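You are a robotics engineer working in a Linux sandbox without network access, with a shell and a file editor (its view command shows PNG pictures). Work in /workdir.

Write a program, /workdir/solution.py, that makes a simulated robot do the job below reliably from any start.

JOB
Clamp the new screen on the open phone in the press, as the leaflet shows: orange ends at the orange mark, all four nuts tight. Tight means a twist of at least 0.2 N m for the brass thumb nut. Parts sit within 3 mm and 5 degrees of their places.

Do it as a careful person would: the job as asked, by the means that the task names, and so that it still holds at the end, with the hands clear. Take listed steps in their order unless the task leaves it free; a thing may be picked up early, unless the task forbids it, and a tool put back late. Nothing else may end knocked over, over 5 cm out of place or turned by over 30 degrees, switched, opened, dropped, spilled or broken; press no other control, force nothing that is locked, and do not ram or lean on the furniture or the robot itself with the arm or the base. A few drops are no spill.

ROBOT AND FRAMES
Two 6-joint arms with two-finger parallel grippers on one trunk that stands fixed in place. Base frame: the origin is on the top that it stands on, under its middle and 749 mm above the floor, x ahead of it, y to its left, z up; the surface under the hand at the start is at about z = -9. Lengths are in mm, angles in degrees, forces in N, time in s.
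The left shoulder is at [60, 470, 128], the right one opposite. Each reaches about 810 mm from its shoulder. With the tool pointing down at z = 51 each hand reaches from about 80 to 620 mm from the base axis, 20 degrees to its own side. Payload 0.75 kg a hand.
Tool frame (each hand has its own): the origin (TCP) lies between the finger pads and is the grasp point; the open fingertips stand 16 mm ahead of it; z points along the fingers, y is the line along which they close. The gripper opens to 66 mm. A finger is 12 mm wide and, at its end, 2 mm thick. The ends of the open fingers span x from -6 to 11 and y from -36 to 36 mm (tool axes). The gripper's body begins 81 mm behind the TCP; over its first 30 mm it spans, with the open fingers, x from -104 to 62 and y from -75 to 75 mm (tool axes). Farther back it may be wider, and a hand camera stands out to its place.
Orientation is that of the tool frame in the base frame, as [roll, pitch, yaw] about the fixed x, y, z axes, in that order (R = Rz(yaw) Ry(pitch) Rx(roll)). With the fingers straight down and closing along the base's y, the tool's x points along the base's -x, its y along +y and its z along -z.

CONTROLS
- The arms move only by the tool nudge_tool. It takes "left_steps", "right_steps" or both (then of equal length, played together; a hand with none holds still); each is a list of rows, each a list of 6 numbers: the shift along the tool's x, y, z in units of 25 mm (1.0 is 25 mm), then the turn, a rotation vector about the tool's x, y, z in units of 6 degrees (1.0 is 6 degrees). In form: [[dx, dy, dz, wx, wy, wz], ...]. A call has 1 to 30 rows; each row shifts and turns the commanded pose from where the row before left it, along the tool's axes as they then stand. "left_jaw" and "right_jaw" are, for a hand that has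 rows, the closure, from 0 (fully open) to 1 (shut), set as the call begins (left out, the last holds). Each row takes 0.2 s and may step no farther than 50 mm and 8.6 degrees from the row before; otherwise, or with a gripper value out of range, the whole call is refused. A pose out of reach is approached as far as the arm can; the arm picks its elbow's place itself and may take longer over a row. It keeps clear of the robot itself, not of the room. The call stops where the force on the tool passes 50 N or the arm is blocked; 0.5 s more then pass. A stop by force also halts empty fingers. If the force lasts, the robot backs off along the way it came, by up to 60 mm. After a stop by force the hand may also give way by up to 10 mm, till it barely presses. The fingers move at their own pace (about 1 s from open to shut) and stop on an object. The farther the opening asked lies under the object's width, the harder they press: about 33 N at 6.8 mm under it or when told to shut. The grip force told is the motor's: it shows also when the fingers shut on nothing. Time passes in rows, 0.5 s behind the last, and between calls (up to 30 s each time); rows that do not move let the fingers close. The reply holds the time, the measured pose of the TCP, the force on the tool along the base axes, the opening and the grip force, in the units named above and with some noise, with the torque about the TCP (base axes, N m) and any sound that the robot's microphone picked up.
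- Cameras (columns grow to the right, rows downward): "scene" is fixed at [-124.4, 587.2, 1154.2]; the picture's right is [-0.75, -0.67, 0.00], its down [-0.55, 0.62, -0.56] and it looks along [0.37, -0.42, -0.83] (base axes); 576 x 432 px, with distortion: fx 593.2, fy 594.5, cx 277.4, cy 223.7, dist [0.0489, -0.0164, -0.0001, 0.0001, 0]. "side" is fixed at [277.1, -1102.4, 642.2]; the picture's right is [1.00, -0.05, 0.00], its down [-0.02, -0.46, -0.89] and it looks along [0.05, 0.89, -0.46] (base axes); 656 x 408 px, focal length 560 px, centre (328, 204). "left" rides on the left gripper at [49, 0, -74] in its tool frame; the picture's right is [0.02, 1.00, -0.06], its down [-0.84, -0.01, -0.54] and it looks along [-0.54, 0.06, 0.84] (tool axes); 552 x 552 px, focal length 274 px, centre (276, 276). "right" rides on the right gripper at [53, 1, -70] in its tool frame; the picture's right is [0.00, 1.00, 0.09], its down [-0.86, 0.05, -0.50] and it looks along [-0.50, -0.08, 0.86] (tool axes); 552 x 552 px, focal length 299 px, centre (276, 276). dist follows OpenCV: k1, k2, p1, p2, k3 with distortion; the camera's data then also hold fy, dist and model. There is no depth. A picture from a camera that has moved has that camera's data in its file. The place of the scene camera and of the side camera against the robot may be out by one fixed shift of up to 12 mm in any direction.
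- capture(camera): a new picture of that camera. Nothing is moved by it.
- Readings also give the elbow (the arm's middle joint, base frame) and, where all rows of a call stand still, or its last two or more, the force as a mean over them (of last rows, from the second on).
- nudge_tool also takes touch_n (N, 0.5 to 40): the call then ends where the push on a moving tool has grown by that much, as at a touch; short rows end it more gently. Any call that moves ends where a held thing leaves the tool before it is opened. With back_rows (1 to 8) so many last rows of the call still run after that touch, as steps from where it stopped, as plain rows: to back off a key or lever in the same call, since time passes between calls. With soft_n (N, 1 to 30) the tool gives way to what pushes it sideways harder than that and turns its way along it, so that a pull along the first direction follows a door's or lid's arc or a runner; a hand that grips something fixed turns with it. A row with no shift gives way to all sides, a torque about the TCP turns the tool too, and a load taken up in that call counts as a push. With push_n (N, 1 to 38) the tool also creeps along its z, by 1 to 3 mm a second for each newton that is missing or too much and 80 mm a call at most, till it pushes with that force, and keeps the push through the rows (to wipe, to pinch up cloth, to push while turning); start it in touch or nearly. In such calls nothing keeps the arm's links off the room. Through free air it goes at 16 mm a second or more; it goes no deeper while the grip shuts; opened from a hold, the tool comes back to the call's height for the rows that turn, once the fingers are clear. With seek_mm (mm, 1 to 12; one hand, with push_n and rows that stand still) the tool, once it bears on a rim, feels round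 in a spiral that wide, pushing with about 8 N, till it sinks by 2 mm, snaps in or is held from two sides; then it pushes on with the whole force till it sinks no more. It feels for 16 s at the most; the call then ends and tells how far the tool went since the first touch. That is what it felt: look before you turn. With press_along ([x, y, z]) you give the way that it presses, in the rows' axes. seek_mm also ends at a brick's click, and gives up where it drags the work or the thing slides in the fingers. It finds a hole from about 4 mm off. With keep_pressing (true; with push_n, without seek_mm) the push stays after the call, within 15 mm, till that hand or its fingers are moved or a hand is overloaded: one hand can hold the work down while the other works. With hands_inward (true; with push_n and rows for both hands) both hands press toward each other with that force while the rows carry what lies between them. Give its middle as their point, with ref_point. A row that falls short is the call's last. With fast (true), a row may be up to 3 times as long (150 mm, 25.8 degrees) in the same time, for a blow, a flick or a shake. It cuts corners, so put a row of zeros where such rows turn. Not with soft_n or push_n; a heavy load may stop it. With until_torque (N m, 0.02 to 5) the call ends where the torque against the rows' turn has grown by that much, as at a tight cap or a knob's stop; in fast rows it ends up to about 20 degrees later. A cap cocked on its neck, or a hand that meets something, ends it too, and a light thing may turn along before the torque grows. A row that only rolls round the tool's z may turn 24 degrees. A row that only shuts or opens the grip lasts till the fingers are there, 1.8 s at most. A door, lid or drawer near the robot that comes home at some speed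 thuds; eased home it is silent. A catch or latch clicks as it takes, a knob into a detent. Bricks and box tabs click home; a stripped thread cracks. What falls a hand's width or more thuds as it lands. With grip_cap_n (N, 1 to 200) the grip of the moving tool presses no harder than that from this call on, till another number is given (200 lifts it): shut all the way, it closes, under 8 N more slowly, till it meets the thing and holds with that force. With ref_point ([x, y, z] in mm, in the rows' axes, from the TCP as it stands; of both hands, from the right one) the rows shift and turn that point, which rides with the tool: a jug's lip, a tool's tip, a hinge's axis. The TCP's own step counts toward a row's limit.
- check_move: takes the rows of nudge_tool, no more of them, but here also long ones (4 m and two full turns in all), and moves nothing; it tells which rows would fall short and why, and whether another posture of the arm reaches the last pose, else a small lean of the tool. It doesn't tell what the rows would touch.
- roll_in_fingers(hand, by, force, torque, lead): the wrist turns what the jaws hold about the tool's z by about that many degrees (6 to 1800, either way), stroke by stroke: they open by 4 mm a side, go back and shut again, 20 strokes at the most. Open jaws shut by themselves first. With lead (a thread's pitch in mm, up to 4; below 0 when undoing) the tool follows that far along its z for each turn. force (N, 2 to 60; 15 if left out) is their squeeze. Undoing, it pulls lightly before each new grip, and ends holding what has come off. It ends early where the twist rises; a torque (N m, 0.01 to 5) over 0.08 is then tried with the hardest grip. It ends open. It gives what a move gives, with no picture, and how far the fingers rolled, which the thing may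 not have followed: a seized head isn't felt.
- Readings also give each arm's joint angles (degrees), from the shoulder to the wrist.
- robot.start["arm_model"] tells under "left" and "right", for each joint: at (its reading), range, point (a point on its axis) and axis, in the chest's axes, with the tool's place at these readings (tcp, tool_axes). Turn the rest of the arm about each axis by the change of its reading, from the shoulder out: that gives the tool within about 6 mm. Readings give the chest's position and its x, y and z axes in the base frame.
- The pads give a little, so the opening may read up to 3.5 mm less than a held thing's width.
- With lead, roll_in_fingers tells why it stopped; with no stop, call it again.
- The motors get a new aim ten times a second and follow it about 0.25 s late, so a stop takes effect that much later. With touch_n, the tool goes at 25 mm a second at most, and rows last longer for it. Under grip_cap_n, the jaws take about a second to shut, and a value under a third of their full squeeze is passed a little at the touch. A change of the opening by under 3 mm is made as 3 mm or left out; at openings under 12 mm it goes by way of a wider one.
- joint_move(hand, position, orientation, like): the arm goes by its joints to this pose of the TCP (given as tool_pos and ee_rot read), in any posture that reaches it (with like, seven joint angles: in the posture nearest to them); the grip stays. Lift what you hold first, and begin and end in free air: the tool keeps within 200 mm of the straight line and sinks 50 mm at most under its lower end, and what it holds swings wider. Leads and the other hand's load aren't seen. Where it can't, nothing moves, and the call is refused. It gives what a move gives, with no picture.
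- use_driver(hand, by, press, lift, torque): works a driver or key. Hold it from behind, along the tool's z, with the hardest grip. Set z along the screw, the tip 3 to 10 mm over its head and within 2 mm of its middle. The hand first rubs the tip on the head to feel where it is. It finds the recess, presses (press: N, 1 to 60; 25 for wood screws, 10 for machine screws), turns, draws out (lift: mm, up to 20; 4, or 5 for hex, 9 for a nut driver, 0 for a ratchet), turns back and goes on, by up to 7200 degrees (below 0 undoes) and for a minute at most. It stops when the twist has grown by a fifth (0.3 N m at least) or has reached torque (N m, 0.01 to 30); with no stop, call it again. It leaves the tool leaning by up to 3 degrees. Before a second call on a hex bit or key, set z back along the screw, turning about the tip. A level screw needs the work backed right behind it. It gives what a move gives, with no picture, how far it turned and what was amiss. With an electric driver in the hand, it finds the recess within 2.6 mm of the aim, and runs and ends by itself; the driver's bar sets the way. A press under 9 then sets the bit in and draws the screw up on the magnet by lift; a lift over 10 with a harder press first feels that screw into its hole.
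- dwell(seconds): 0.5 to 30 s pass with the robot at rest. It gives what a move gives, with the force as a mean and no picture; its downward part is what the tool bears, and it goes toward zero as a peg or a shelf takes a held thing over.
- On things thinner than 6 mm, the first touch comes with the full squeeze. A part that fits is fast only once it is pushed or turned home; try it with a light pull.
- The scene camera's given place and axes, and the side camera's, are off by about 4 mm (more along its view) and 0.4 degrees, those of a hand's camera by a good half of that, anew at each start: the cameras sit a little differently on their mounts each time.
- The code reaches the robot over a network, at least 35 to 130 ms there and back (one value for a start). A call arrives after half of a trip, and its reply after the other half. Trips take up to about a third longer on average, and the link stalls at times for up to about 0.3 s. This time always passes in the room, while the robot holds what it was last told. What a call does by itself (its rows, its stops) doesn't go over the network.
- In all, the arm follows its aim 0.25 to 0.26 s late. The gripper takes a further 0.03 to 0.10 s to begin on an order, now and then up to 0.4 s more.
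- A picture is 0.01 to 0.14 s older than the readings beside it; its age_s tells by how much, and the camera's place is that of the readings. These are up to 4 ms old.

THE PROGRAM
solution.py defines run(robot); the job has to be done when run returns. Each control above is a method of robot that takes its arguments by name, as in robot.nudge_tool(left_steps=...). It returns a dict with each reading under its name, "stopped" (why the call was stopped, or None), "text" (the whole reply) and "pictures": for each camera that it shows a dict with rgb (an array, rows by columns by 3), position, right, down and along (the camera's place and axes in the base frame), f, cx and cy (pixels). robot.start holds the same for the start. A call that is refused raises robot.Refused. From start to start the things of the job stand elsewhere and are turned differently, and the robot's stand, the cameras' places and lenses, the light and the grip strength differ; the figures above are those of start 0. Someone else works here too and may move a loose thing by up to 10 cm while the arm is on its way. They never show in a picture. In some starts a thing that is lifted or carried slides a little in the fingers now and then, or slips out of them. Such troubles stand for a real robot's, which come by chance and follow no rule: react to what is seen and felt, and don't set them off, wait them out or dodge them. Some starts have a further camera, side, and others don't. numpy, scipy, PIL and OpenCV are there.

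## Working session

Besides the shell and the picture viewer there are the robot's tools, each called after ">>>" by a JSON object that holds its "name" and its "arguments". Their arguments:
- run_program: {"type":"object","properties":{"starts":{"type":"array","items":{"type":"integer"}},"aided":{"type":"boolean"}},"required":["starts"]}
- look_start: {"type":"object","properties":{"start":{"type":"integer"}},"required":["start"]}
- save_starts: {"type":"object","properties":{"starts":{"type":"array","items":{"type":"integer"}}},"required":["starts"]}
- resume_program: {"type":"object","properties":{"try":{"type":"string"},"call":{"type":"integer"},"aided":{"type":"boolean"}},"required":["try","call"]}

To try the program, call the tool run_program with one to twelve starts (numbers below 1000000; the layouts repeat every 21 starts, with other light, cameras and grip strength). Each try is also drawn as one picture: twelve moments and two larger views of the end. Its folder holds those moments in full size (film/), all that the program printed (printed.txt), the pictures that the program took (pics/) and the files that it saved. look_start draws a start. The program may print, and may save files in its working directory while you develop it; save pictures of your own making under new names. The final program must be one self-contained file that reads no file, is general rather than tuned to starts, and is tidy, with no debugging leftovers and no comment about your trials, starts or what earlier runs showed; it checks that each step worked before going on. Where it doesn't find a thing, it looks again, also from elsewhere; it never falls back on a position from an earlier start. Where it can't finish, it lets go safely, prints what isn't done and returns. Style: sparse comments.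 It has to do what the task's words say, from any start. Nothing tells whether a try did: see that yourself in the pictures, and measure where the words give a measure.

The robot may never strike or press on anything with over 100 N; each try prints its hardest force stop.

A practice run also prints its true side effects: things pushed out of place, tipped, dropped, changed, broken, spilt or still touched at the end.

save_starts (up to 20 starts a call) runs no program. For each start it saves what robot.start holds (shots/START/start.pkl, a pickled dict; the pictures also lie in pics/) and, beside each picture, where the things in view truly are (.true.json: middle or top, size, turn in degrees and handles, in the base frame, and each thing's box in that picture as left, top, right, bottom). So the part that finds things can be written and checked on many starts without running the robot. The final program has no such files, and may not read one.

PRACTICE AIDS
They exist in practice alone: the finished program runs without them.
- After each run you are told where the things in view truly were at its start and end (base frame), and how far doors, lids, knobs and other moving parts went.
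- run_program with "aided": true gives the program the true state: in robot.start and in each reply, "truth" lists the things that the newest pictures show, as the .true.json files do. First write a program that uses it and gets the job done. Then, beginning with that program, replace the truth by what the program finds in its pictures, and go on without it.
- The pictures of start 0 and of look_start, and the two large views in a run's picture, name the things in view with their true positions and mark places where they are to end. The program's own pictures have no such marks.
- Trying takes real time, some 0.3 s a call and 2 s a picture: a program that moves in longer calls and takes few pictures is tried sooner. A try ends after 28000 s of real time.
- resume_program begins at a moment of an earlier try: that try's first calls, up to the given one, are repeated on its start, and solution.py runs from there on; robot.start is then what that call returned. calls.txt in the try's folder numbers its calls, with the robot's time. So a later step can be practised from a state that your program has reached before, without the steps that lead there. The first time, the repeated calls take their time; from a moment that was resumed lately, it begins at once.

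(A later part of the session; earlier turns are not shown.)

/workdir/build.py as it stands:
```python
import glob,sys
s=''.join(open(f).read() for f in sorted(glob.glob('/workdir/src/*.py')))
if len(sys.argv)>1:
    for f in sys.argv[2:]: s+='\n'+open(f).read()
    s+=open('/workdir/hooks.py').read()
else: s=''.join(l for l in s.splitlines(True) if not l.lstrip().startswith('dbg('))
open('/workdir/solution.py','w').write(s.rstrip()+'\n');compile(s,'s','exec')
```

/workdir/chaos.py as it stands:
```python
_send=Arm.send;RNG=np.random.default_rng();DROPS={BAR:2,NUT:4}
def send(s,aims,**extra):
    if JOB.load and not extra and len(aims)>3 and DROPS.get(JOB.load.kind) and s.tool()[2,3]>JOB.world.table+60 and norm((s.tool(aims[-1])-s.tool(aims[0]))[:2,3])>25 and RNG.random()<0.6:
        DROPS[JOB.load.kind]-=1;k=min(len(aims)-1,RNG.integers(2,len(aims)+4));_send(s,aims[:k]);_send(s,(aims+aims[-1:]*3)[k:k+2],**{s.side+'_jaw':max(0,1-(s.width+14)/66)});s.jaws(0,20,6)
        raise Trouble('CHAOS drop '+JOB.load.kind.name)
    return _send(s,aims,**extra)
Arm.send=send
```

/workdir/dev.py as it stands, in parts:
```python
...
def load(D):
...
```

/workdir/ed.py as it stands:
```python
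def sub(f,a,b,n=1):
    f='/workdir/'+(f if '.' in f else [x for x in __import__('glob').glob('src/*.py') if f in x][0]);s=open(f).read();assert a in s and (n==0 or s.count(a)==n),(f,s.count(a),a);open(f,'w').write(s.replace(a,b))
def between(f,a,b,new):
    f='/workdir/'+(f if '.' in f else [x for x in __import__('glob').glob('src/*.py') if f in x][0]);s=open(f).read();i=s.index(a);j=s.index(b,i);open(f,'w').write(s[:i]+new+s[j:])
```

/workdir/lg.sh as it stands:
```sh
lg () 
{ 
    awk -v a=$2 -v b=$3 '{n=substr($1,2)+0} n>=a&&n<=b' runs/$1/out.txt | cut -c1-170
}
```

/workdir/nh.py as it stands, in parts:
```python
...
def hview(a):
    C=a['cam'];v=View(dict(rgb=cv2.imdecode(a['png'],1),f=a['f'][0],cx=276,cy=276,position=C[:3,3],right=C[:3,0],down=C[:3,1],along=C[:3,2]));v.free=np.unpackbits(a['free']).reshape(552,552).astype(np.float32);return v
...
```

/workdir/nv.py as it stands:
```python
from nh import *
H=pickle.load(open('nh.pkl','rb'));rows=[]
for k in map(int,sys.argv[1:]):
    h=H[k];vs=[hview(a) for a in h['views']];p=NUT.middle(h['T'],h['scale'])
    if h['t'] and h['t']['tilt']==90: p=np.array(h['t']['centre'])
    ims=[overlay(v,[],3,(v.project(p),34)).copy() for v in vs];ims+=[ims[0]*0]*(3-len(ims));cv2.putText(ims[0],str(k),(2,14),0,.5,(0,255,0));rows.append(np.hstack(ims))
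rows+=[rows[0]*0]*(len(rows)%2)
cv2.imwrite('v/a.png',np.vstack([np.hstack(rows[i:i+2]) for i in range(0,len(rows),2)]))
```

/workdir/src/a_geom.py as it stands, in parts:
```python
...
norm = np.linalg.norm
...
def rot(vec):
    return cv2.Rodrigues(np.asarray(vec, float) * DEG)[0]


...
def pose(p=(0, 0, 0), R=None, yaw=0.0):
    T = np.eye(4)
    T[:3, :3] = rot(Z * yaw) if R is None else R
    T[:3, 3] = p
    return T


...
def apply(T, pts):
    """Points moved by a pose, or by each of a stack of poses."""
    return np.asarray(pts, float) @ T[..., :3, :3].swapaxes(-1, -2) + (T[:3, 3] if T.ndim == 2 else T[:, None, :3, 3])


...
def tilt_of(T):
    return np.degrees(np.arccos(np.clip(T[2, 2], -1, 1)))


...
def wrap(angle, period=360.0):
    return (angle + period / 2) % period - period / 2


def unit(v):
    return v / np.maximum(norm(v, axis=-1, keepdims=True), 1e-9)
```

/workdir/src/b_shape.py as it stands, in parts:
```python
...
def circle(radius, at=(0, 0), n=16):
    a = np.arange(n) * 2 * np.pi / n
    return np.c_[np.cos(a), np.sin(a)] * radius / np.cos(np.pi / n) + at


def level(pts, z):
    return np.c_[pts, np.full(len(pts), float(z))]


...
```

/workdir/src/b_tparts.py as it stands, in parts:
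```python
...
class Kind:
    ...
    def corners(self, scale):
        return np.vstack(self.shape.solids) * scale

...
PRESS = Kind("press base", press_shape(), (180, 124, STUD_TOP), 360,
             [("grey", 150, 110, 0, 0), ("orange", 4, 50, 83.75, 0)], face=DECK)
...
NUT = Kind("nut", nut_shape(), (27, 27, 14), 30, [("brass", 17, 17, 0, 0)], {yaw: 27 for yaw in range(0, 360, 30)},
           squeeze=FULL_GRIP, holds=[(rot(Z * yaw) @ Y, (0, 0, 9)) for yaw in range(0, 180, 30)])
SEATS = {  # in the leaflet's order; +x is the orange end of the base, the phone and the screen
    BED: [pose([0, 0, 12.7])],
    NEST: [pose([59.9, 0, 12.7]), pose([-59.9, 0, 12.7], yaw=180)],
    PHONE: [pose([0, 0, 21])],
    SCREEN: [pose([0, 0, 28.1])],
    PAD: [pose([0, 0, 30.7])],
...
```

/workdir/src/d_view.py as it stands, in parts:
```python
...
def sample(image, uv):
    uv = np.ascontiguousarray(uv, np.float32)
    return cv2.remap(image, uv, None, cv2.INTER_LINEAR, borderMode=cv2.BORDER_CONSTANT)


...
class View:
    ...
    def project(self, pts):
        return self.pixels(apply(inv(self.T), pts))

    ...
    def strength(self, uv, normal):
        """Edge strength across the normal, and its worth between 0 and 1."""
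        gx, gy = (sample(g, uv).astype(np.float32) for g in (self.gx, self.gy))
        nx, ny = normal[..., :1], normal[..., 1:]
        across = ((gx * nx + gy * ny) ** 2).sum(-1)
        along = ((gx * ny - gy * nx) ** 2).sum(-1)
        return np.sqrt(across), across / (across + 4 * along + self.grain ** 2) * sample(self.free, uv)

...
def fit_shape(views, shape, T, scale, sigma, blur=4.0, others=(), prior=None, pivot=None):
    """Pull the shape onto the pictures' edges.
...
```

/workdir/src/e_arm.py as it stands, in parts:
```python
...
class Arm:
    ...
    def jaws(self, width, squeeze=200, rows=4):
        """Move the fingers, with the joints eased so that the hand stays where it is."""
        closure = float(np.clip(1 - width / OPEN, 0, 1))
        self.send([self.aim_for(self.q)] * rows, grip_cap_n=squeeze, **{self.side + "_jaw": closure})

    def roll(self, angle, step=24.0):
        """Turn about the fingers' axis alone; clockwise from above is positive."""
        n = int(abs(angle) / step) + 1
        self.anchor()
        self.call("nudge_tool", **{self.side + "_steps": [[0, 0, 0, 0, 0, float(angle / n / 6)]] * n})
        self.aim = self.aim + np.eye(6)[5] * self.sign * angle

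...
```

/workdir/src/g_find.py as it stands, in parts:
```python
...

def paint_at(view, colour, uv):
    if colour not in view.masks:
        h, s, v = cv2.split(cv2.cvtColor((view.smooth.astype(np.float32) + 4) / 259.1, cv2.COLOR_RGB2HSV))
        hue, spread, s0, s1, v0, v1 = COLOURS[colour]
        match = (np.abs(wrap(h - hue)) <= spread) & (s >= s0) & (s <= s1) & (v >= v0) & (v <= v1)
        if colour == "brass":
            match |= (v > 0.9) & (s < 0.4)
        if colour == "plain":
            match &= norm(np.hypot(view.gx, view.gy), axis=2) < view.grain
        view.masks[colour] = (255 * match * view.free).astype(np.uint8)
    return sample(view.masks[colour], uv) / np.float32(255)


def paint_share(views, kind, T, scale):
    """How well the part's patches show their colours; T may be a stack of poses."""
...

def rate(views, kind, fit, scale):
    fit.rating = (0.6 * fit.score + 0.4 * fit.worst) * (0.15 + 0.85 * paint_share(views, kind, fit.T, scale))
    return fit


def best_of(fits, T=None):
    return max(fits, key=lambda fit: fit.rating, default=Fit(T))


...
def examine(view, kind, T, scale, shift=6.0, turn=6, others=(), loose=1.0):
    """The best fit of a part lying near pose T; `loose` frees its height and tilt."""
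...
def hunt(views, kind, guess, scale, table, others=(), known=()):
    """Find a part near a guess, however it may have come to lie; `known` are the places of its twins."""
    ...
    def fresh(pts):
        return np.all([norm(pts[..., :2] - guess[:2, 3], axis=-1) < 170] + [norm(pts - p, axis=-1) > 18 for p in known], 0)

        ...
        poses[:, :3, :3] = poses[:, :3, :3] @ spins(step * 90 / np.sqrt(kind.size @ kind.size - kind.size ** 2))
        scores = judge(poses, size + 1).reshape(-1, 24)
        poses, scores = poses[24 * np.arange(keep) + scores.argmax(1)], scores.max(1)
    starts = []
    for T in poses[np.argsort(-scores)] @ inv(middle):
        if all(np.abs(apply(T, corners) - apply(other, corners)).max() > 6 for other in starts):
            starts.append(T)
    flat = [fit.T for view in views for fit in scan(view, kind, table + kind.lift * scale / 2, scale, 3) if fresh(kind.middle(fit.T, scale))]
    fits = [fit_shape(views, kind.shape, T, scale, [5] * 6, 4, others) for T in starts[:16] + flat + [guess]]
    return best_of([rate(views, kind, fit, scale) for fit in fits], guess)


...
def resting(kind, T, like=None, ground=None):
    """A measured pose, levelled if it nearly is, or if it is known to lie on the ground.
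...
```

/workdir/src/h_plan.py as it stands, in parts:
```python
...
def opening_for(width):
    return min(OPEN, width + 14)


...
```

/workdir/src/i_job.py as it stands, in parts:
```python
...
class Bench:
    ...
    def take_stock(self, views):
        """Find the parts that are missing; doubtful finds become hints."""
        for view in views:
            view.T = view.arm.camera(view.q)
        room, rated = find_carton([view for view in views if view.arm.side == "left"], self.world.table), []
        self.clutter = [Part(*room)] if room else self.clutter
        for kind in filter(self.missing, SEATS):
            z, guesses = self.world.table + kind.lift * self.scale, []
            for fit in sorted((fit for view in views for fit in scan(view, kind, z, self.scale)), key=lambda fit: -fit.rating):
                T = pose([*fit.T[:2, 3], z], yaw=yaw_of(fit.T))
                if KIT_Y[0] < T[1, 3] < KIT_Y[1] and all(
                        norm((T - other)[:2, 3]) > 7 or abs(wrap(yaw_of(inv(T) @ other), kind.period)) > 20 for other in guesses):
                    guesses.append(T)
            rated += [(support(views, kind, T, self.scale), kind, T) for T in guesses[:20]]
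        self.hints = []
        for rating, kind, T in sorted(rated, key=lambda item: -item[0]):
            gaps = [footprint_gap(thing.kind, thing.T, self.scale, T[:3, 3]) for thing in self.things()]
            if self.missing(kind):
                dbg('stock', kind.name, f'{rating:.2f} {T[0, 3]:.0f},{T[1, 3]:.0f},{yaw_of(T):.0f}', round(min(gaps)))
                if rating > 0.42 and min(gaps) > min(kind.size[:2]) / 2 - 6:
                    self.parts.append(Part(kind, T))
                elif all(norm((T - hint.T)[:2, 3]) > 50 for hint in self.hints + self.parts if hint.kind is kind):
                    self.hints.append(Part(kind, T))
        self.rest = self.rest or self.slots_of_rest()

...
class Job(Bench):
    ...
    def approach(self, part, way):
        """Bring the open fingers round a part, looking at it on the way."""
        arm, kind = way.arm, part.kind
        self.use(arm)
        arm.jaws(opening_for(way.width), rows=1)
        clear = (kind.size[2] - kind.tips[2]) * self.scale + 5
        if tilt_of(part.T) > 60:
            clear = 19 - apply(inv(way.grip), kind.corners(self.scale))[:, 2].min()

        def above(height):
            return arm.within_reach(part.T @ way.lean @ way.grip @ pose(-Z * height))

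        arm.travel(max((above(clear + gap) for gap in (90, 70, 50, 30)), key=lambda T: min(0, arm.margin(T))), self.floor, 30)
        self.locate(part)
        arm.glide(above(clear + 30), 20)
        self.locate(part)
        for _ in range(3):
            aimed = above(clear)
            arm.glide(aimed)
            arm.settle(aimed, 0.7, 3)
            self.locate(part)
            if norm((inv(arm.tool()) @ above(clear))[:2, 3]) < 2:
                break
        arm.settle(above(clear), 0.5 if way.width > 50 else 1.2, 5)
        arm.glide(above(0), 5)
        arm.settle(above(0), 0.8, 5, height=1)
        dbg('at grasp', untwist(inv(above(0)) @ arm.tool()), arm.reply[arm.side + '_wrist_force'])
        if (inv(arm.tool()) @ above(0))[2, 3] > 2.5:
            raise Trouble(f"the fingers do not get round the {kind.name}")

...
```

```bash
cd /workdir && cp -r src src_v2 && python3 - <<'E'
from ed import *
sub('g_find','''def rate(views, kind, fit, scale):
    fit.rating = (0.6 * fit.score + 0.4 * fit.worst) * (0.15 + 0.85 * paint_share(views, kind, fit.T, scale))
    return fit
''','''def stands_out(view, T, scale):
    """How well the outline of a nut parts a patch of brass from what is round it."""
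    pts, ways = view.project(apply(T, NUT.corners(scale))), unit(circle(1, n=32))
    rim = pts[(ways @ pts.T).argmax(1)]
    rim = np.vstack([rim, (rim + np.roll(rim, 1, 0)) / 2])
    uv = [rim + share * (pts.mean(0) - rim) for share in (0.12, 0.3, 0.55)] + [rim + gap * np.tile(ways, (2, 1)) for gap in (2.5, 5)]
    h, s, _ = cv2.split(cv2.cvtColor((sample(view.smooth, uv).astype(np.float32) + 4) / 259.1, cv2.COLOR_RGB2HSV))
    alike = (np.abs(wrap(h - np.median(h[:3]).clip(32, 64))) < 13) & (s > 0.6 * max(0.5, np.median(s[:3])))
    free = sample(view.free, uv) + 1e-6
    return np.average(alike[:3], weights=free[:3]) - np.average(alike[3:], weights=free[3:])


def ring_on_face(views, T, scale):
    """How clear a ring shows on the face of what is taken for an upright nut; that would be its boss."""
    pts, found = np.stack([level(circle(radius, n=24), 13.7) for radius in np.arange(5.5, 9.6, 0.5)], 1) * scale, []
    for view in views:
        uv = view.project(apply(T, pts))
        worth = view.strength(uv, unit(uv[:, -1:] - uv[:, :1]).astype(np.float32))[1].max(1)
        found += list(worth[sample(view.free, uv).min(1) > 0.9])
    return np.median(found or 0)


def rate(views, kind, fit, scale):
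    if kind is NUT and tilt_of(fit.T) > 25:
        fit.rating = min(2 * fit.score, 0.4 + 0.6 * fit.score) * np.mean([stands_out(view, fit.T, scale) for view in views])
    else:
        fit.rating = (0.6 * fit.score + 0.4 * fit.worst) * (0.15 + 0.85 * paint_share(views, kind, fit.T, scale))
    return fit
''')
sub('g_find','''    fits = [fit_shape(views, kind.shape, T, scale, [5] * 6, 4, others) for T in starts[:16] + flat + [guess]]
    return best_of([rate(views, kind, fit, scale) for fit in fits], guess)
''','''    fits = [rate(views, kind, fit_shape(views, kind.shape, T, scale, [5] * 6, 4, others), scale) for T in starts[:16] + flat + [guess]]
    return lie_of_nut(views, fits, scale, others) if kind is NUT else best_of(fits)


def lie_of_nut(views, fits, scale, others):
    """Try each way that a nut can lie at the places of the best fits."""
    middle, places = Z * 9.3 * scale, []
    for fit in sorted(fits, key=lambda fit: -fit.rating):
        if all(norm(apply(fit.T, middle) - place) > 5 for place in places):
            places.append(apply(fit.T, middle))
    lies = [rot(Z * yaw) @ rot(Y * 90) for yaw in range(0, 360, 30)] + [np.eye(3), rot(Y * 180)]
    starts = [pose(place, R) @ pose(-middle) for place in places[:3] for R in lies]
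    fits = fits + [rate(views, NUT, fit_shape(views, NUT.shape, T, scale, [5, 5, 5, 2, 2, 12], 4, others), scale) for T in starts]
    return best_of(fit for fit in fits if tilt_of(fit.T) > 45 or ring_on_face(views, fit.T, scale) < 0.62)
''')
E
cat > n5.py <<'E'
from nh import *
H=pickle.load(open('nh.pkl','rb'));K={k.name:k for k in SEATS}
for k in eval(sys.argv[1]):
    h=H[k];vs=[hview(a) for a in h['views']];t=h['t'];s=h['scale'];t0=time.time()
    oth=[(PRESS.shape,h['base'])]+[(K[n].shape,T) for n,T,_ in h['parts'] if norm((T-h['guess'])[:2,3])<130]
    f=hunt(vs,NUT,h['guess'],s,h['table'],oth,[NUT.middle(T,s) for n,T,_ in h['parts'] if n=='nut'])
    single=[examine(v,NUT,resting(NUT,f.T),s,7,6,oth).rating for v in vs]
    print(k,f"{f.rating:.2f} s{f.score:.2f} t{tilt_of(f.T):.0f}/{t['tilt']} e{norm(t['centre']-NUT.middle(f.T,s)):.0f} ax{np.degrees(np.arctan2(*f.T[1::-1,2])):.0f} ring {ring_on_face(vs,h['T'],s):.2f}",np.array(single),round(time.time()-t0),flush=True)
E
export OMP_NUM_THREADS=1; (python3 n5.py 'list(range(0,15))+list(range(19,36))' > /tmp/a.txt &) ; python3 n5.py 'list(range(36,50,2))+list(range(78,98))+list(range(145,150))' > /tmp/b.txt; sleep 20; paste /tmp/a.txt /tmp/b.txt
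```

```text
0 0.77 s0.79 t2/0 e8 ax-101 ring 0.15 [0.8  0.75 0.74] 5	36 0.66 s0.48 t89/90 e5 ax84 ring 0.63 [0.67 0.57 0.67] 4
1 0.76 s0.79 t1/0 e6 ax-113 ring 0.35 [0.68 0.73 0.85] 4	38 0.67 s0.50 t90/90 e4 ax84 ring 0.74 [0.67 0.62] 3
2 0.79 s0.80 t0/0 e6 ax115 ring 0.35 [0.63 0.8  0.69] 4	40 0.69 s0.52 t89/90 e5 ax84 ring 0.50 [0.73 0.6  0.67] 4
3 0.84 s0.86 t0/0 e6 ax-95 ring 0.51 [0.79 0.82 0.82] 4	42 0.65 s0.47 t90/90 e5 ax84 ring 0.64 [0.65 0.65] 3
4 0.74 s0.76 t1/0 e4 ax-101 ring 0.32 [0.64 0.69 0.79] 5	44 0.68 s0.50 t90/90 e4 ax83 ring 0.35 [0.66 0.58 0.68] 4
5 0.63 s0.63 t90/90 e3 ax150 ring 0.18 [0.57 0.58 0.69] 4	46 0.65 s0.48 t90/90 e5 ax88 ring 0.50 [0.6  0.69 0.61] 4
6 0.74 s0.75 t90/90 e2 ax151 ring 0.31 [0.67 0.71 0.66] 4	48 0.69 s0.52 t90/90 e5 ax88 ring 0.61 [0.74 0.64 0.64] 4
7 0.75 s0.66 t89/90 e3 ax150 ring 0.14 [0.67 0.88 0.59] 4	78 0.77 s0.69 t180/0 e164 ax42 ring 0.94 [0.81 0.73 0.73] 4
8 0.67 s0.63 t90/90 e2 ax152 ring 0.52 [0.62 0.72] 3	79 0.74 s0.76 t5/0 e6 ax39 ring 0.29 [0.61 0.66 0.68] 4
9 0.75 s0.65 t90/90 e3 ax150 ring 0.14 [0.63 0.9  0.6 ] 3	80 0.64 s0.69 t179/179 e116 ax56 ring 0.92 [0.74 0.62 0.56] 4
10 0.73 s0.69 t90/90 e2 ax151 ring 0.24 [0.66 0.88 0.64] 4	81 0.76 s0.63 t180/179 e115 ax103 ring 0.90 [0.73 0.73 0.76] 4
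11 0.76 s0.76 t3/0 e3 ax44 ring 0.20 [0.58 0.63 0.73] 4	82 0.72 s0.57 t180/180 e5 ax92 ring 0.93 [0.78 0.61 0.74] 4
12 0.79 s0.68 t179/0 e70 ax-75 ring 0.93 [0.87 0.73 0.81] 4	83 0.71 s0.58 t180/180 e5 ax86 ring 0.91 [0.71 0.66 0.74] 4
13 0.71 s0.72 t3/0 e3 ax-149 ring 0.25 [0.59 0.69 0.63] 4	84 0.79 s0.81 t0/0 e5 ax35 ring 0.35 [0.72 0.74 0.71] 4
14 0.74 s0.62 t180/0 e7 ax110 ring 0.27 [0.63 0.94 0.68] 4	85 0.77 s0.79 t1/0 e5 ax13 ring 0.44 [0.65 0.76 0.63] 4
19 0.39 s0.60 t91/90 e2 ax-70 ring 0.48 [0.53 0.57 0.  ] 4	86 0.80 s0.81 t1/0 e5 ax-2 ring 0.37 [0.67 0.76 0.69] 4
20 0.65 s0.55 t90/90 e2 ax-69 ring 0.40 [0.64 0.61 0.62] 4	87 0.70 s0.61 t90/90 e3 ax83 ring 0.25 [0.61 0.74 0.71] 4
21 0.64 s0.51 t89/90 e2 ax-71 ring 0.27 [0.67 0.59 0.6 ] 4	88 0.69 s0.65 t89/90 e3 ax82 ring 0.82 [0.65 0.64 0.69] 4
22 0.64 s0.52 t88/90 e2 ax-72 ring 0.62 [0.62 0.54] 3	89 0.67 s0.65 t89/90 e3 ax83 ring 0.00 [0.66 0.67 0.62] 4
23 0.43 s0.46 t0/90 e160 ax152 ring 0.19 [0.67 0.48 0.6 ] 4	90 0.79 s0.75 t90/90 e4 ax86 ring 0.05 [0.89 0.74] 3
24 0.71 s0.76 t0/90 e162 ax-141 ring 0.38 [0.55 0.74 0.71] 4	91 0.73 s0.66 t89/90 e3 ax82 ring 0.74 [0.68 0.74 0.63] 4
25 0.70 s0.55 t90/90 e4 ax84 ring 0.56 [0.7  0.63 0.67] 4	92 0.62 s0.66 t89/90 e3 ax83 ring 0.79 [0.64 0.59 0.61] 3
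26 0.62 s0.43 t90/90 e4 ax83 ring 0.48 [0.6  0.58] 3	93 0.67 s0.63 t89/90 e3 ax84 ring 0.09 [0.77 0.63 0.61] 4
27 0.69 s0.51 t90/90 e4 ax84 ring 0.23 [0.62 0.72 0.64] 4	94 0.55 s0.40 t90/90 e2 ax128 ring 0.04 [0.52 0.6 ] 3
28 0.72 s0.54 t89/90 e5 ax83 ring 0.34 [0.68 0.67 0.72] 4	95 0.23 s0.28 t0/90 e399 ax-114 ring 0.00 [0.   0.21 0.  ] 4
29 0.71 s0.55 t90/90 e5 ax84 ring 0.41 [0.67 0.64 0.7 ] 4	96 0.20 s0.26 t6/90 e446 ax-4 ring 0.01 [0.   0.13 0.  ] 3
30 0.66 s0.47 t90/90 e4 ax84 ring 0.45 [0.64 0.6 ] 2	97 0.23 s0.30 t8/90 e397 ax-11 ring 0.00 [0.   0.17 0.  ] 3
31 0.68 s0.55 t90/90 e4 ax84 ring 0.51 [0.67 0.74 0.62] 4	145 0.67 s0.70 t3/0 e3 ax-77 ring 0.12 [0.66 0.62 0.65] 4
32 0.67 s0.52 t90/90 e5 ax85 ring 0.54 [0.73 0.61 0.63] 4	146 0.77 s0.63 t179/180 e3 ax5 ring 0.85 [0.75 0.73 0.76] 4
33 0.70 s0.54 t90/90 e4 ax84 ring 0.42 [0.71 0.67 0.64] 4	147 0.73 s0.59 t180/180 e2 ax-9 ring 0.86 [0.73 0.72 0.72] 3
34 0.63 s0.43 t90/90 e5 ax84 ring 0.78 [0.6  0.61] 3	148 0.76 s0.65 t180/180 e2 ax9 ring 0.90 [0.78 0.7  0.74] 3
35 0.69 s0.54 t90/90 e5 ax85 ring 0.44 [0.64 0.75 0.62] 4	149 0.73 s0.56 t179/180 e2 ax-18 ring 0.85 [0.71 0.73 0.77] 4
```

```bash
cd /workdir && python3 - <<'E'
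from ed import *
between('g_find','def stands_out','def best_of','''def stands_out(views, T, scale):
    """How well the outline of a nut parts a patch of brass from what is round it."""
    ways, alike, free = unit(circle(1, n=32)), [], []
    for view in views:
        pts = view.project(apply(T, NUT.corners(scale)))
        rim = pts[(ways @ pts.T).argmax(1)]
        rim = np.vstack([rim, (rim + np.roll(rim, 1, 0)) / 2])
        uv = [rim + share * (pts.mean(0) - rim) for share in (0.12, 0.3, 0.55)] + [rim + gap * np.tile(ways, (2, 1)) for gap in (2.5, 5)]
        h, s, _ = hsv(sample(view.smooth, uv))
        alike.append((np.abs(wrap(h - np.median(h[:3]).clip(32, 64))) < 13) & (s > 0.6 * max(0.5, np.median(s[:3]))))
        free.append(sample(view.free, uv))
    shares = np.multiply(alike, free).sum((0, 2)) / (np.sum(free, (0, 2)) + 1)
    return shares[:3].mean() - shares[3:].mean()


def shows_boss(views, T, scale):
    """Whether the ring of its boss shows on the upper face of a nut."""
    height, found = 13.7 if T[2, 2] > 0 else 2.5, []
    pts = apply(T, np.stack([level(circle(radius, n=24), height) for radius in np.arange(5.5, 9.6, 0.5)], 1) * scale)
    for view in views:
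        uv = view.project(pts)
        worth = view.strength(uv, unit(uv[:, -1:] - uv[:, :1]).astype(np.float32))[1].max(1)
        found += list(worth[sample(view.free, uv).min(1) > 0.9])
    return np.median(found or 0) > 0.68


def rate(views, kind, fit, scale):
    if kind is NUT and tilt_of(fit.T) > 25 and fit.score:
        fit.rating = min(2 * fit.score, 0.4 + 0.6 * fit.score) * stands_out(views, fit.T, scale)
    else:
        fit.rating = (0.6 * fit.score + 0.4 * fit.worst) * (0.15 + 0.85 * paint_share(views, kind, fit.T, scale))
    return fit


''')
sub('g_find','''def paint_at(view, colour, uv):
    if colour not in view.masks:
        h, s, v = cv2.split(cv2.cvtColor((view.smooth.astype(np.float32) + 4) / 259.1, cv2.COLOR_RGB2HSV))
''','''def hsv(rgb):
    return cv2.split(cv2.cvtColor((rgb.astype(np.float32) + 4) / 259.1, cv2.COLOR_RGB2HSV))


def paint_at(view, colour, uv):
    if colour not in view.masks:
        h, s, v = hsv(view.smooth)
''')
sub('g_find','''if tilt_of(fit.T) > 45 or ring_on_face(views, fit.T, scale) < 0.62)''','''if abs(fit.T[2, 2]) < 0.7 or shows_boss(views, fit.T, scale) == (fit.T[2, 2] < 0))''')
E
sed -i "s/ ring {ring_on_face(vs,h\['T'\],s):.2f}//" n5.py
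export OMP_NUM_THREADS=1; (python3 n5.py '[0,1,2,3,4,11,12,13,14,15,16,17,18,19,23]' > /tmp/a.txt &) ; python3 n5.py 'list(range(78,87))+list(range(145,150))+[94]' > /tmp/b.txt; sleep 8; paste /tmp/a.txt /tmp/b.txt
```

```text
0 0.76 s0.78 t1/0 e8 ax125 [0.78 0.74 0.73] 4	78 0.76 s0.69 t180/0 e164 ax41 [0.8  0.72 0.72] 4
1 0.77 s0.79 t2/0 e6 ax-108 [0.71 0.73 0.85] 3	79 0.74 s0.76 t2/0 e6 ax31 [0.62 0.66 0.68] 3
2 0.79 s0.80 t1/0 e6 ax77 [0.68 0.81 0.74] 3	80 0.65 s0.69 t179/179 e116 ax56 [0.73 0.61 0.55] 4
3 0.84 s0.86 t0/0 e6 ax-96 [0.79 0.82 0.82] 4	81 0.76 s0.63 t180/179 e115 ax103 [0.72 0.71 0.74] 4
4 0.73 s0.75 t0/0 e4 ax-138 [0.65 0.69 0.79] 4	82 0.72 s0.59 t180/180 e5 ax58 [0.77 0.61 0.72] 4
11 0.74 s0.75 t4/0 e3 ax4 [0.58 0.63 0.73] 4	83 0.70 s0.58 t180/180 e5 ax81 [0.71 0.64 0.73] 4
12 0.78 s0.68 t179/0 e70 ax-80 [0.84 0.72 0.79] 4	84 0.79 s0.81 t0/0 e5 ax35 [0.72 0.74 0.71] 3
13 0.71 s0.73 t2/0 e3 ax129 [0.58 0.68 0.64] 3	85 0.77 s0.79 t1/0 e5 ax13 [0.65 0.76 0.63] 3
14 0.72 s0.84 t0/0 e147 ax44 [0.83 0.   0.  ] 4	86 0.80 s0.81 t1/0 e5 ax-2 [0.67 0.76 0.69] 3
15 0.70 s0.79 t0/90 e247 ax-93 [0. 0. 0.] 3	145 0.67 s0.71 t3/0 e3 ax-111 [0.64 0.65 0.66] 4
16 0.12 s0.35 t1/90 e226 ax-45 [0.   0.06 0.09] 4	146 0.76 s0.63 t179/180 e3 ax-0 [0.75 0.71 0.76] 4
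17 0.13 s0.30 t0/90 e230 ax129 [0.03 0.51 0.  ] 4	147 0.73 s0.59 t180/180 e2 ax-9 [0.72 0.71 0.71] 3
18 0.33 s0.58 t90/90 e243 ax-162 [0.   0.27] 3	148 0.76 s0.65 t180/180 e2 ax9 [0.77 0.69 0.73] 4
19 0.59 s0.60 t91/90 e2 ax-69 [0.52 0.56 0.  ] 4	149 0.73 s0.57 t179/180 e2 ax-17 [0.7  0.71 0.76] 4
23 0.44 s0.46 t0/90 e160 ax132 [0.68 0.41 0.6 ] 4	94 0.81 s0.74 t90/90 e7 ax79 [0.83 0.  ] 3
```

```bash
cd /workdir && . ./lg.sh; lg 029_start136 372 532 | cut -c1-170 | head -50;  lg 029_start128 1300 1415 | cut -c1-170 | grep -v locate | head -30
```

```text
[383] base 0.75 0.54 253 [ 0.36  0.71 -0.24  0.1  -0.3   0.01]
[383] base 0.68 0.26 244 [-0.69 -0.42  0.64 -0.06  0.14 -0.04]
[383] base 0.73 0.38 199 [ 0.54 -0.72  0.23  0.22 -0.41 -0.04]
[383] HUNT bar [  0.78   0.85   0.69 347.4 ] [381.  96.   4.] yaw 34 tilt 179 from [373.  37.  96.] TRUE [([383.0, 98.0, 4.0], 83.0, 0)]
[383] rss 273
[383] === MOVE bar [228.92   1.41  -0.4 ] 0 1 right (90, 0, 0, 0) 8.7 516.4
[389] locate bar 0.88 0.81 166 [ 4.25 -4.75  0.05 -0.39 -0.03  0.22]
[392] locate bar 0.91 0.83 166 [ 0.27  0.31  0.05 -0.62 -0.01 -0.04]
[395] locate bar 0.92 0.83 157 [ 0.07  0.09 -0.51 -0.7  -0.01 -0.06]
[397] at grasp [-0.09 -0.1  -0.63  0.1   0.05  0.05] [0.1, 0.5, 2.0]
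[398] width 18.6 19.2 17.7
[401] load [0.85 0.85] 129 [-0.18  0.66  0.39  0.05  0.46 -0.02] 18.6
[404] base 0.73 0.51 107 [-0.12 -0.   -0.2  -0.11 -0.62 -0.06]
[404] load [0.84 0.85] 129 [-0.    0.01 -0.01  0.01  0.   -0.01] 18.6
[407] base 0.72 0.53 91 [-0.06  0.1  -0.38 -0.2  -0.7   0.  ]
[407] load [0.8 0.8] 129 [-0.06  0.02  0.01  0.01  0.03 -0.02] 18.6
[408] lined up [ 0.02 -0.03 23.68  0.11  0.07 -0.07] TRUE [ 0.6 -0.5 25.2] yaw 0 tilt 1 base [369.0, -19.0] -95.0
[410] base 0.75 0.41 74 [ 0.86 -0.   -2.27 -0.57 -0.02  0.08]
[410] load [0.67 0.68] 128 [-0.14  0.03 -0.01  0.01  0.07 -0.04] 18.6
[410] down 12.7 [ 0.11 -0.55  9.91 -0.06  0.11 -0.04] [1.2, 1.0, 1.3] TRUE [ 0.6 -0.5 11.2] yaw 0 tilt 0 base [369.0, -19.0] -95.0
[412] base 0.67 0.28 68 [-0.   -0.45 -0.4  -0.49 -0.13 -0.07]
[412] load [0.75 0.76] 117 [-0.09  0.05 -0.06  0.02  0.13 -0.01] 18.6
[412] down 0.0 [ 0.98 -0.55  0.16 -0.1  -0.1  -0.06] [0.7, -0.9, 3.8] TRUE [ 1.6 -0.4  2.2] yaw 0 tilt 1 base [369.0, -19.0] -95.0
[417] base 0.68 0.56 178 [-0.08  0.49 -0.51 -0.01 -0.22  0.08]
[417] CONFIRM bar 0.72 [ 0.84 -1.41  0.17 -0.14  0.   -0.07] TRUE [ 0.6 -0.5  2.2] yaw 0 tilt 0 base [369.0, -19.0] -95.0
[417] rss 273
[417] === MOVE bar [380.87  95.8   -0.37] 0 0 left (270, 0, 0, 0) 25.5 563.8
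[424] locate bar 0.82 0.79 166 [ 0.27  1.08  1.45  0.51 -0.08  0.05]
[427] locate bar 0.85 0.8 166 [-0.2  -0.49 -0.21  0.83 -0.07 -0.01]
[430] locate bar 0.91 0.85 166 [ 0.01 -0.   -0.58  0.88 -0.07 -0.03]
[437] at grasp [ 1.36 -0.57 -3.95 -0.16  0.4  -0.13] [-0.4, 0.0, 7.7]
[437] TROUBLE the fingers do not get round the bar
[440] rss 273
[440] stopover 39.41852436797906 38.398207944453446
[440] === MOVE bar [381.45  95.64   0.29] 0 0 left (90, 8, 0, 0) 39.4 595.3
[445] locate bar 0.86 0.8 166 [ 0.01 -2.26  1.34 -0.17  0.05  0.06]
[448] locate bar 0.86 0.74 166 [ 0.36  0.26 -0.49 -0.55  0.05 -0.06]
[451] locate bar 0.88 0.74 166 [ 0.05  0.33 -0.6  -0.69  0.01  0.04]
[458] at grasp [ 0.09 -0.12 -4.28  0.12  0.23 -0.11] [-1.5, 3.5, 11.7]
[458] TROUBLE the fingers do not get round the bar
[461] rss 273
[461] stopover 41.011166612811095 39.469267268950574
[461] === MOVE bar [379.74  95.47   0.54] 0 0 left (270, -8, 0, 0) 41.0 621.2
[466] locate bar 0.82 0.8 166 [-0.02  1.34  0.6   0.31 -0.05 -0.05]
[469] locate bar 0.84 0.81 166 [ 0.14  0.06 -0.    0.8  -0.07  0.03]
[472] locate bar 0.87 0.81 166 [-0.31  0.02 -0.56  0.81 -0.1  -0.  ]
[479] at grasp [ 0.39  0.44 -4.56 -0.13  0.11 -0.03] [-2.1, 2.5, 10.8]
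[479] TROUBLE the fingers do not get round the bar
[482] rss 273
[482] stopover 45.737249008830545 44.39983150929922
[1300] base 0.77 0.3 142 [-1.38 -0.27 -0.25  0.26 -0.24  0.1 ]
[1300] base 0.66 0.45 187 [-0.04 -0.72  0.82  0.14  0.04  0.1 ]
[1300] base 0.71 0.52 159 [-0.27 -0.45 -0.77  0.31  0.15 -0.18]
[1300] HUNT nut [  0.59   0.66   0.57 161.2 ] [306. -36.  52.] yaw 170 tilt 13 from [333. -68.  93.] TRUE [([311.0, -36.0, 52.0], -78.0, 180)]
[1300] rss 385
[1300] stopover 31.381579445778918 27.453367692349378
[1300] === MOVE nut [306.99 -37.13  44.24] 13 3 right (60, 0, 0, 0) 31.4 1949.1
[1319] at grasp [ 1.09 -0.68 -5.89  0.03  0.47 -0.15] [0.0, 3.0, 11.9]
[1319] TROUBLE the fingers do not get round the nut
[1322] rss 385
[1322] stopover 36.71930878114729 35.40509696190143
[1322] === MOVE nut [307.1  -38.81  43.88] 12 3 right (240, 0, 0, 0) 36.7 1986.7
[1342] at grasp [-0.01 -0.99 -5.94  0.81 -0.6  -0.33] [-3.3, -1.5, 12.0]
[1342] TROUBLE the fingers do not get round the nut
[1345] rss 385
[1345] stopover 41.43679955030608 36.31246877224593
[1345] === MOVE nut [306.01 -37.8   44.14] 12 3 right (300, 0, 0, 0) 41.4 2025.4
[1362] at grasp [-2.96  0.52 -3.15  0.42 -0.59 -0.18] [-0.2, 0.0, 3.0]
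[1362] TROUBLE the fingers do not get round the nut
[1365] rss 385
[1365] stopover 37.69697990709034 37.69697990709034
[1365] === MOVE nut [307.5  -38.18  44.67] 11 3 right (30, 0, 0, 0) 37.7 2057.4
[1382] at grasp [-0.41  0.46 -4.99 -0.17  0.16 -0.06] [-2.4, -1.3, 10.6]
[1382] TROUBLE the fingers do not get round the nut
[1385] rss 385
[1385] === MOVE nut [308.66 -37.01  46.27] 11 3 right (120, 0, 0, 0) 25.1 2090.6
[1407] at grasp [ 0.36  0.41 -2.12 -0.24  0.07 -0.17] [0.3, 1.4, 8.8]
[1408] width 27.2 28.7 33.1
[1411] load [0.22 0.49] 40 [ 0.76  0.66  0.49  0.06 -0.11 -0.  ] SLID [-0.36  0.35  0.44 -0.33  8.33 -0.02] 27.2
[1414] TROUBLE CHAOS drop nut
```

```bash
cd /workdir && python3 - <<'E'
from ed import *
sub('g_find','''    return lie_of_nut(views, fits, scale, others) if kind is NUT else best_of(fits)


def lie_of_nut(views, fits, scale, others):
    """Try each way that a nut can lie at the places of the best fits."""''','''    fits = lies_of_nut(views, fits, scale, others) if kind is NUT else fits
    return best_of([fit for fit in fits if fresh(kind.middle(fit.T, scale))], guess)


def lies_of_nut(views, fits, scale, others):
    """Fits for each way that a nut can lie at the places of the best fits so far."""''')
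sub('g_find','''    return best_of(fit for fit in fits if abs(fit.T[2, 2]) < 0.7 or shows_boss(views, fit.T, scale) == (fit.T[2, 2] < 0))''','''    return [fit for fit in fits if abs(fit.T[2, 2]) < 0.7 or shows_boss(views, fit.T, scale) == (fit.T[2, 2] < 0)]''')
sub('i_job','''        arm.jaws(opening_for(way.width), rows=1)
''','''        opening = opening_for(way.width - 6 * (len(part.failed) % 2 == 0))
        arm.jaws(opening, rows=1)
''')
sub('i_job','''0.5 if way.width > 50 else 1.2, 5)''','''0.5 if way.width > 50 or opening < way.width + 10 else 1.2, 5)''')
sub('i_job','''                if rating > 0.42 and min(gaps) > min(kind.size[:2]) / 2 - 6:
''','''                if rating > 0.42 and min(gaps) > min(kind.size[:2]) / 2 - 6 and not (kind is NUT and self.searches[NUT]):
''')
E
export OMP_NUM_THREADS=1; (python3 n5.py '[14,15,18]' > /tmp/a.txt &) ; python3 n5.py '[23,24,94]' > /tmp/b.txt; sleep 3; paste /tmp/a.txt /tmp/b.txt; ls runs/029_start138/state*.pkl | tr '\n' ' '; grep -n 'MOVE nut' runs/029_start138/out.txt | head -5 | cut -c1-120; cat state.py | head -30
```

```text
14 0.72 s0.84 t0/0 e147 ax44 [0.83 0.   0.  ] 4	23 0.62 s0.48 t90/90 e4 ax85 [0.64 0.   0.67] 4
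15 0.11 s0.34 t52/90 e327 ax-165 [0.11 0.   0.  ] 4	24 0.66 s0.53 t90/90 e3 ax86 [0.   0.65 0.65] 4
18 0.34 s0.52 t90/90 e243 ax20 [0.   0.35] 3	94 0.81 s0.74 t90/90 e7 ax79 [0.83 0.  ] 3
runs/029_start138/state1042.pkl runs/029_start138/state1130.pkl runs/029_start138/state1214.pkl runs/029_start138/state1234.pkl runs/029_start138/state125.pkl runs/029_start138/state1318.pkl runs/029_start138/state1405.pkl runs/029_start138/state1490.pkl runs/029_start138/state1511.pkl runs/029_start138/state1532.pkl runs/029_start138/state1553.pkl runs/029_start138/state1574.pkl runs/029_start138/state159.pkl runs/029_start138/state1660.pkl runs/029_start138/state1743.pkl runs/029_start138/state1822.pkl runs/029_start138/state1842.pkl runs/029_start138/state1928.pkl runs/029_start138/state199.pkl runs/029_start138/state2007.pkl runs/029_start138/state2087.pkl runs/029_start138/state2182.pkl runs/029_start138/state2236.pkl runs/029_start138/state2257.pkl runs/029_start138/state233.pkl runs/029_start138/state2393.pkl runs/029_start138/state2416.pkl runs/029_start138/state2506.pkl runs/029_start138/state2526.pkl runs/029_start138/state2607.pkl runs/029_start138/state2695.pkl runs/029_start138/state2736.pkl runs/029_start138/state276.pkl runs/029_start138/state2821.pkl runs/029_start138/state2904.pkl runs/029_start138/state2986.pkl runs/029_start138/state3069.pkl runs/029_start138/state3089.pkl runs/029_start138/state3110.pkl runs/029_start138/state3132.pkl runs/029_start138/state3153.pkl runs/029_start138/state3183.pkl runs/029_start138/state331.pkl runs/029_start138/state365.pkl runs/029_start138/state411.pkl runs/029_start138/state444.pkl runs/029_start138/state486.pkl runs/029_start138/state628.pkl runs/029_start138/state770.pkl runs/029_start138/state80.pkl runs/029_start138/state805.pkl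 runs/029_start138/state857.pkl runs/029_start138/state92.pkl runs/029_start138/state947.pkl 232:[486] === MOVE nut [287.19 276.34  -5.09] 0 1 left (90, 0, 0, 0) 0.0 652.4
262:[628] === MOVE nut [339.12 140.32  -5.09] 0 3 left (90, 0, 0, 0) 0.1 892.2
292:[770] === MOVE nut [285.51 218.78  -5.09] 0 2 left (30, 0, 0, 0) 2.3 1115.1
305:[805] === MOVE nut [198.09  -7.4   41.82] 0 2 right (180, 0, 0, 0) 6.6 1163.3
319:[857] === MOVE nut [ 190.04 -170.47  -10.16] 0 2 right (0, 0, 0, 0) 0.0 1247.5
import pickle
def save_state(job,path,ns):
    class P(pickle.Pickler):
        def persistent_id(s,o):
            if isinstance(o,ns['Kind']): return ('kind',o.name)
            if o is job.arms[0].robot: return ('robot','')
            if isinstance(o,type) and ns.get(o.__name__) is o and o.__name__!='Rotation': return ('class',o.__name__)
    with open(path,'wb') as f: P(f).dump(job)
def load_state(path,ns,robot=None):
    class U(pickle.Unpickler):
        def persistent_load(s,p): return robot if p[0]=='robot' else ns[p[1]] if p[0]=='class' else next(k for k in [ns['PRESS'],*ns['SEATS']] if k.name==p[1])
    return U(open(path,'rb')).load()
```

```bash
cd /workdir && diff -r src src_v2 | grep -c '^[<>]'; cat > n6.py <<'E'
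from nh import *
H=pickle.load(open('nh.pkl','rb'));h=H[14];s=h['scale']
print([(n,NUT.middle(T,s).round(),i) for n,T,i in h['parts'] if n=='nut'],h['guess'][:3,3])
print({(tuple(t['centre']),t['tilt']) for t in h['all'] if t['name']=='brass thumb nut'})
K={k.name:k for k in SEATS};vs=[hview(a) for a in h['views']]
oth=[(PRESS.shape,h['base'])]+[(K[n].shape,T) for n,T,_ in h['parts'] if norm((T-h['guess'])[:2,3])<130]
f=hunt(vs,NUT,h['guess'],s,h['table'],oth,[NUT.middle(T,s) for n,T,_ in h['parts'] if n=='nut']);print(NUT.middle(f.T,s),f.rating)
E
OMP_NUM_THREADS=1 python3 n6.py; python3 nv.py 14 18
```

```text
61
[('nut', array([323., -11.,  66.]), 0), ('nut', array([303., 104.,  21.]), None), ('nut', array([129., 162.,   7.]), None)] [338.5   71.45  92.98]
{((324.0, -9.0, 64.0), 0), ((308.0, 97.0, 7.0), 0), ((132.0, 164.0, 7.0), 0), ((512.0, 128.0, 13.0), 90)}
[290.61 -48.64   7.07] 0.7197115663953283
```

View /workdir/v/a.png

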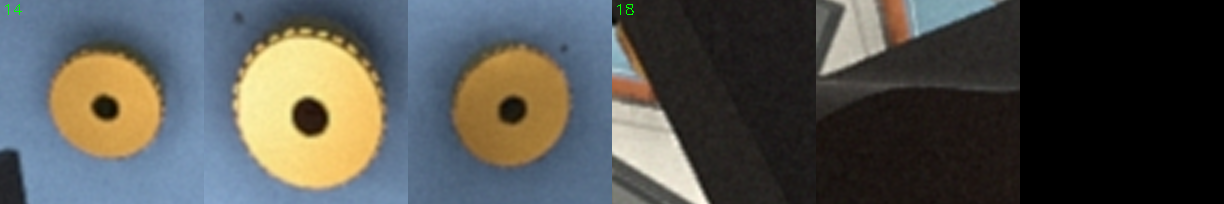

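```bash
cd /workdir && sed -i 's/DROPS={BAR:2,NUT:4}/DROPS={NUT:3}/' chaos.py && python3 build.py dev chaos.py && python3 lint.py 2>&1 | tail -5; df -h /workdir | tail -1; du -sh runs
```

```text
undefined save_state in step
undefined load_state in resumed
unused ['os', 'resumed']
unknown attr set()
long [877, 967, 1046, 1047, 1193, 1559, 1567, 1866, 1973, 1974, 1992, 1995, 2006, 2007, 2012, 2013, 2018, 2020, 2028]
/dev/vda        252G  8.1G   74G  10% /
6.3G	runs
```

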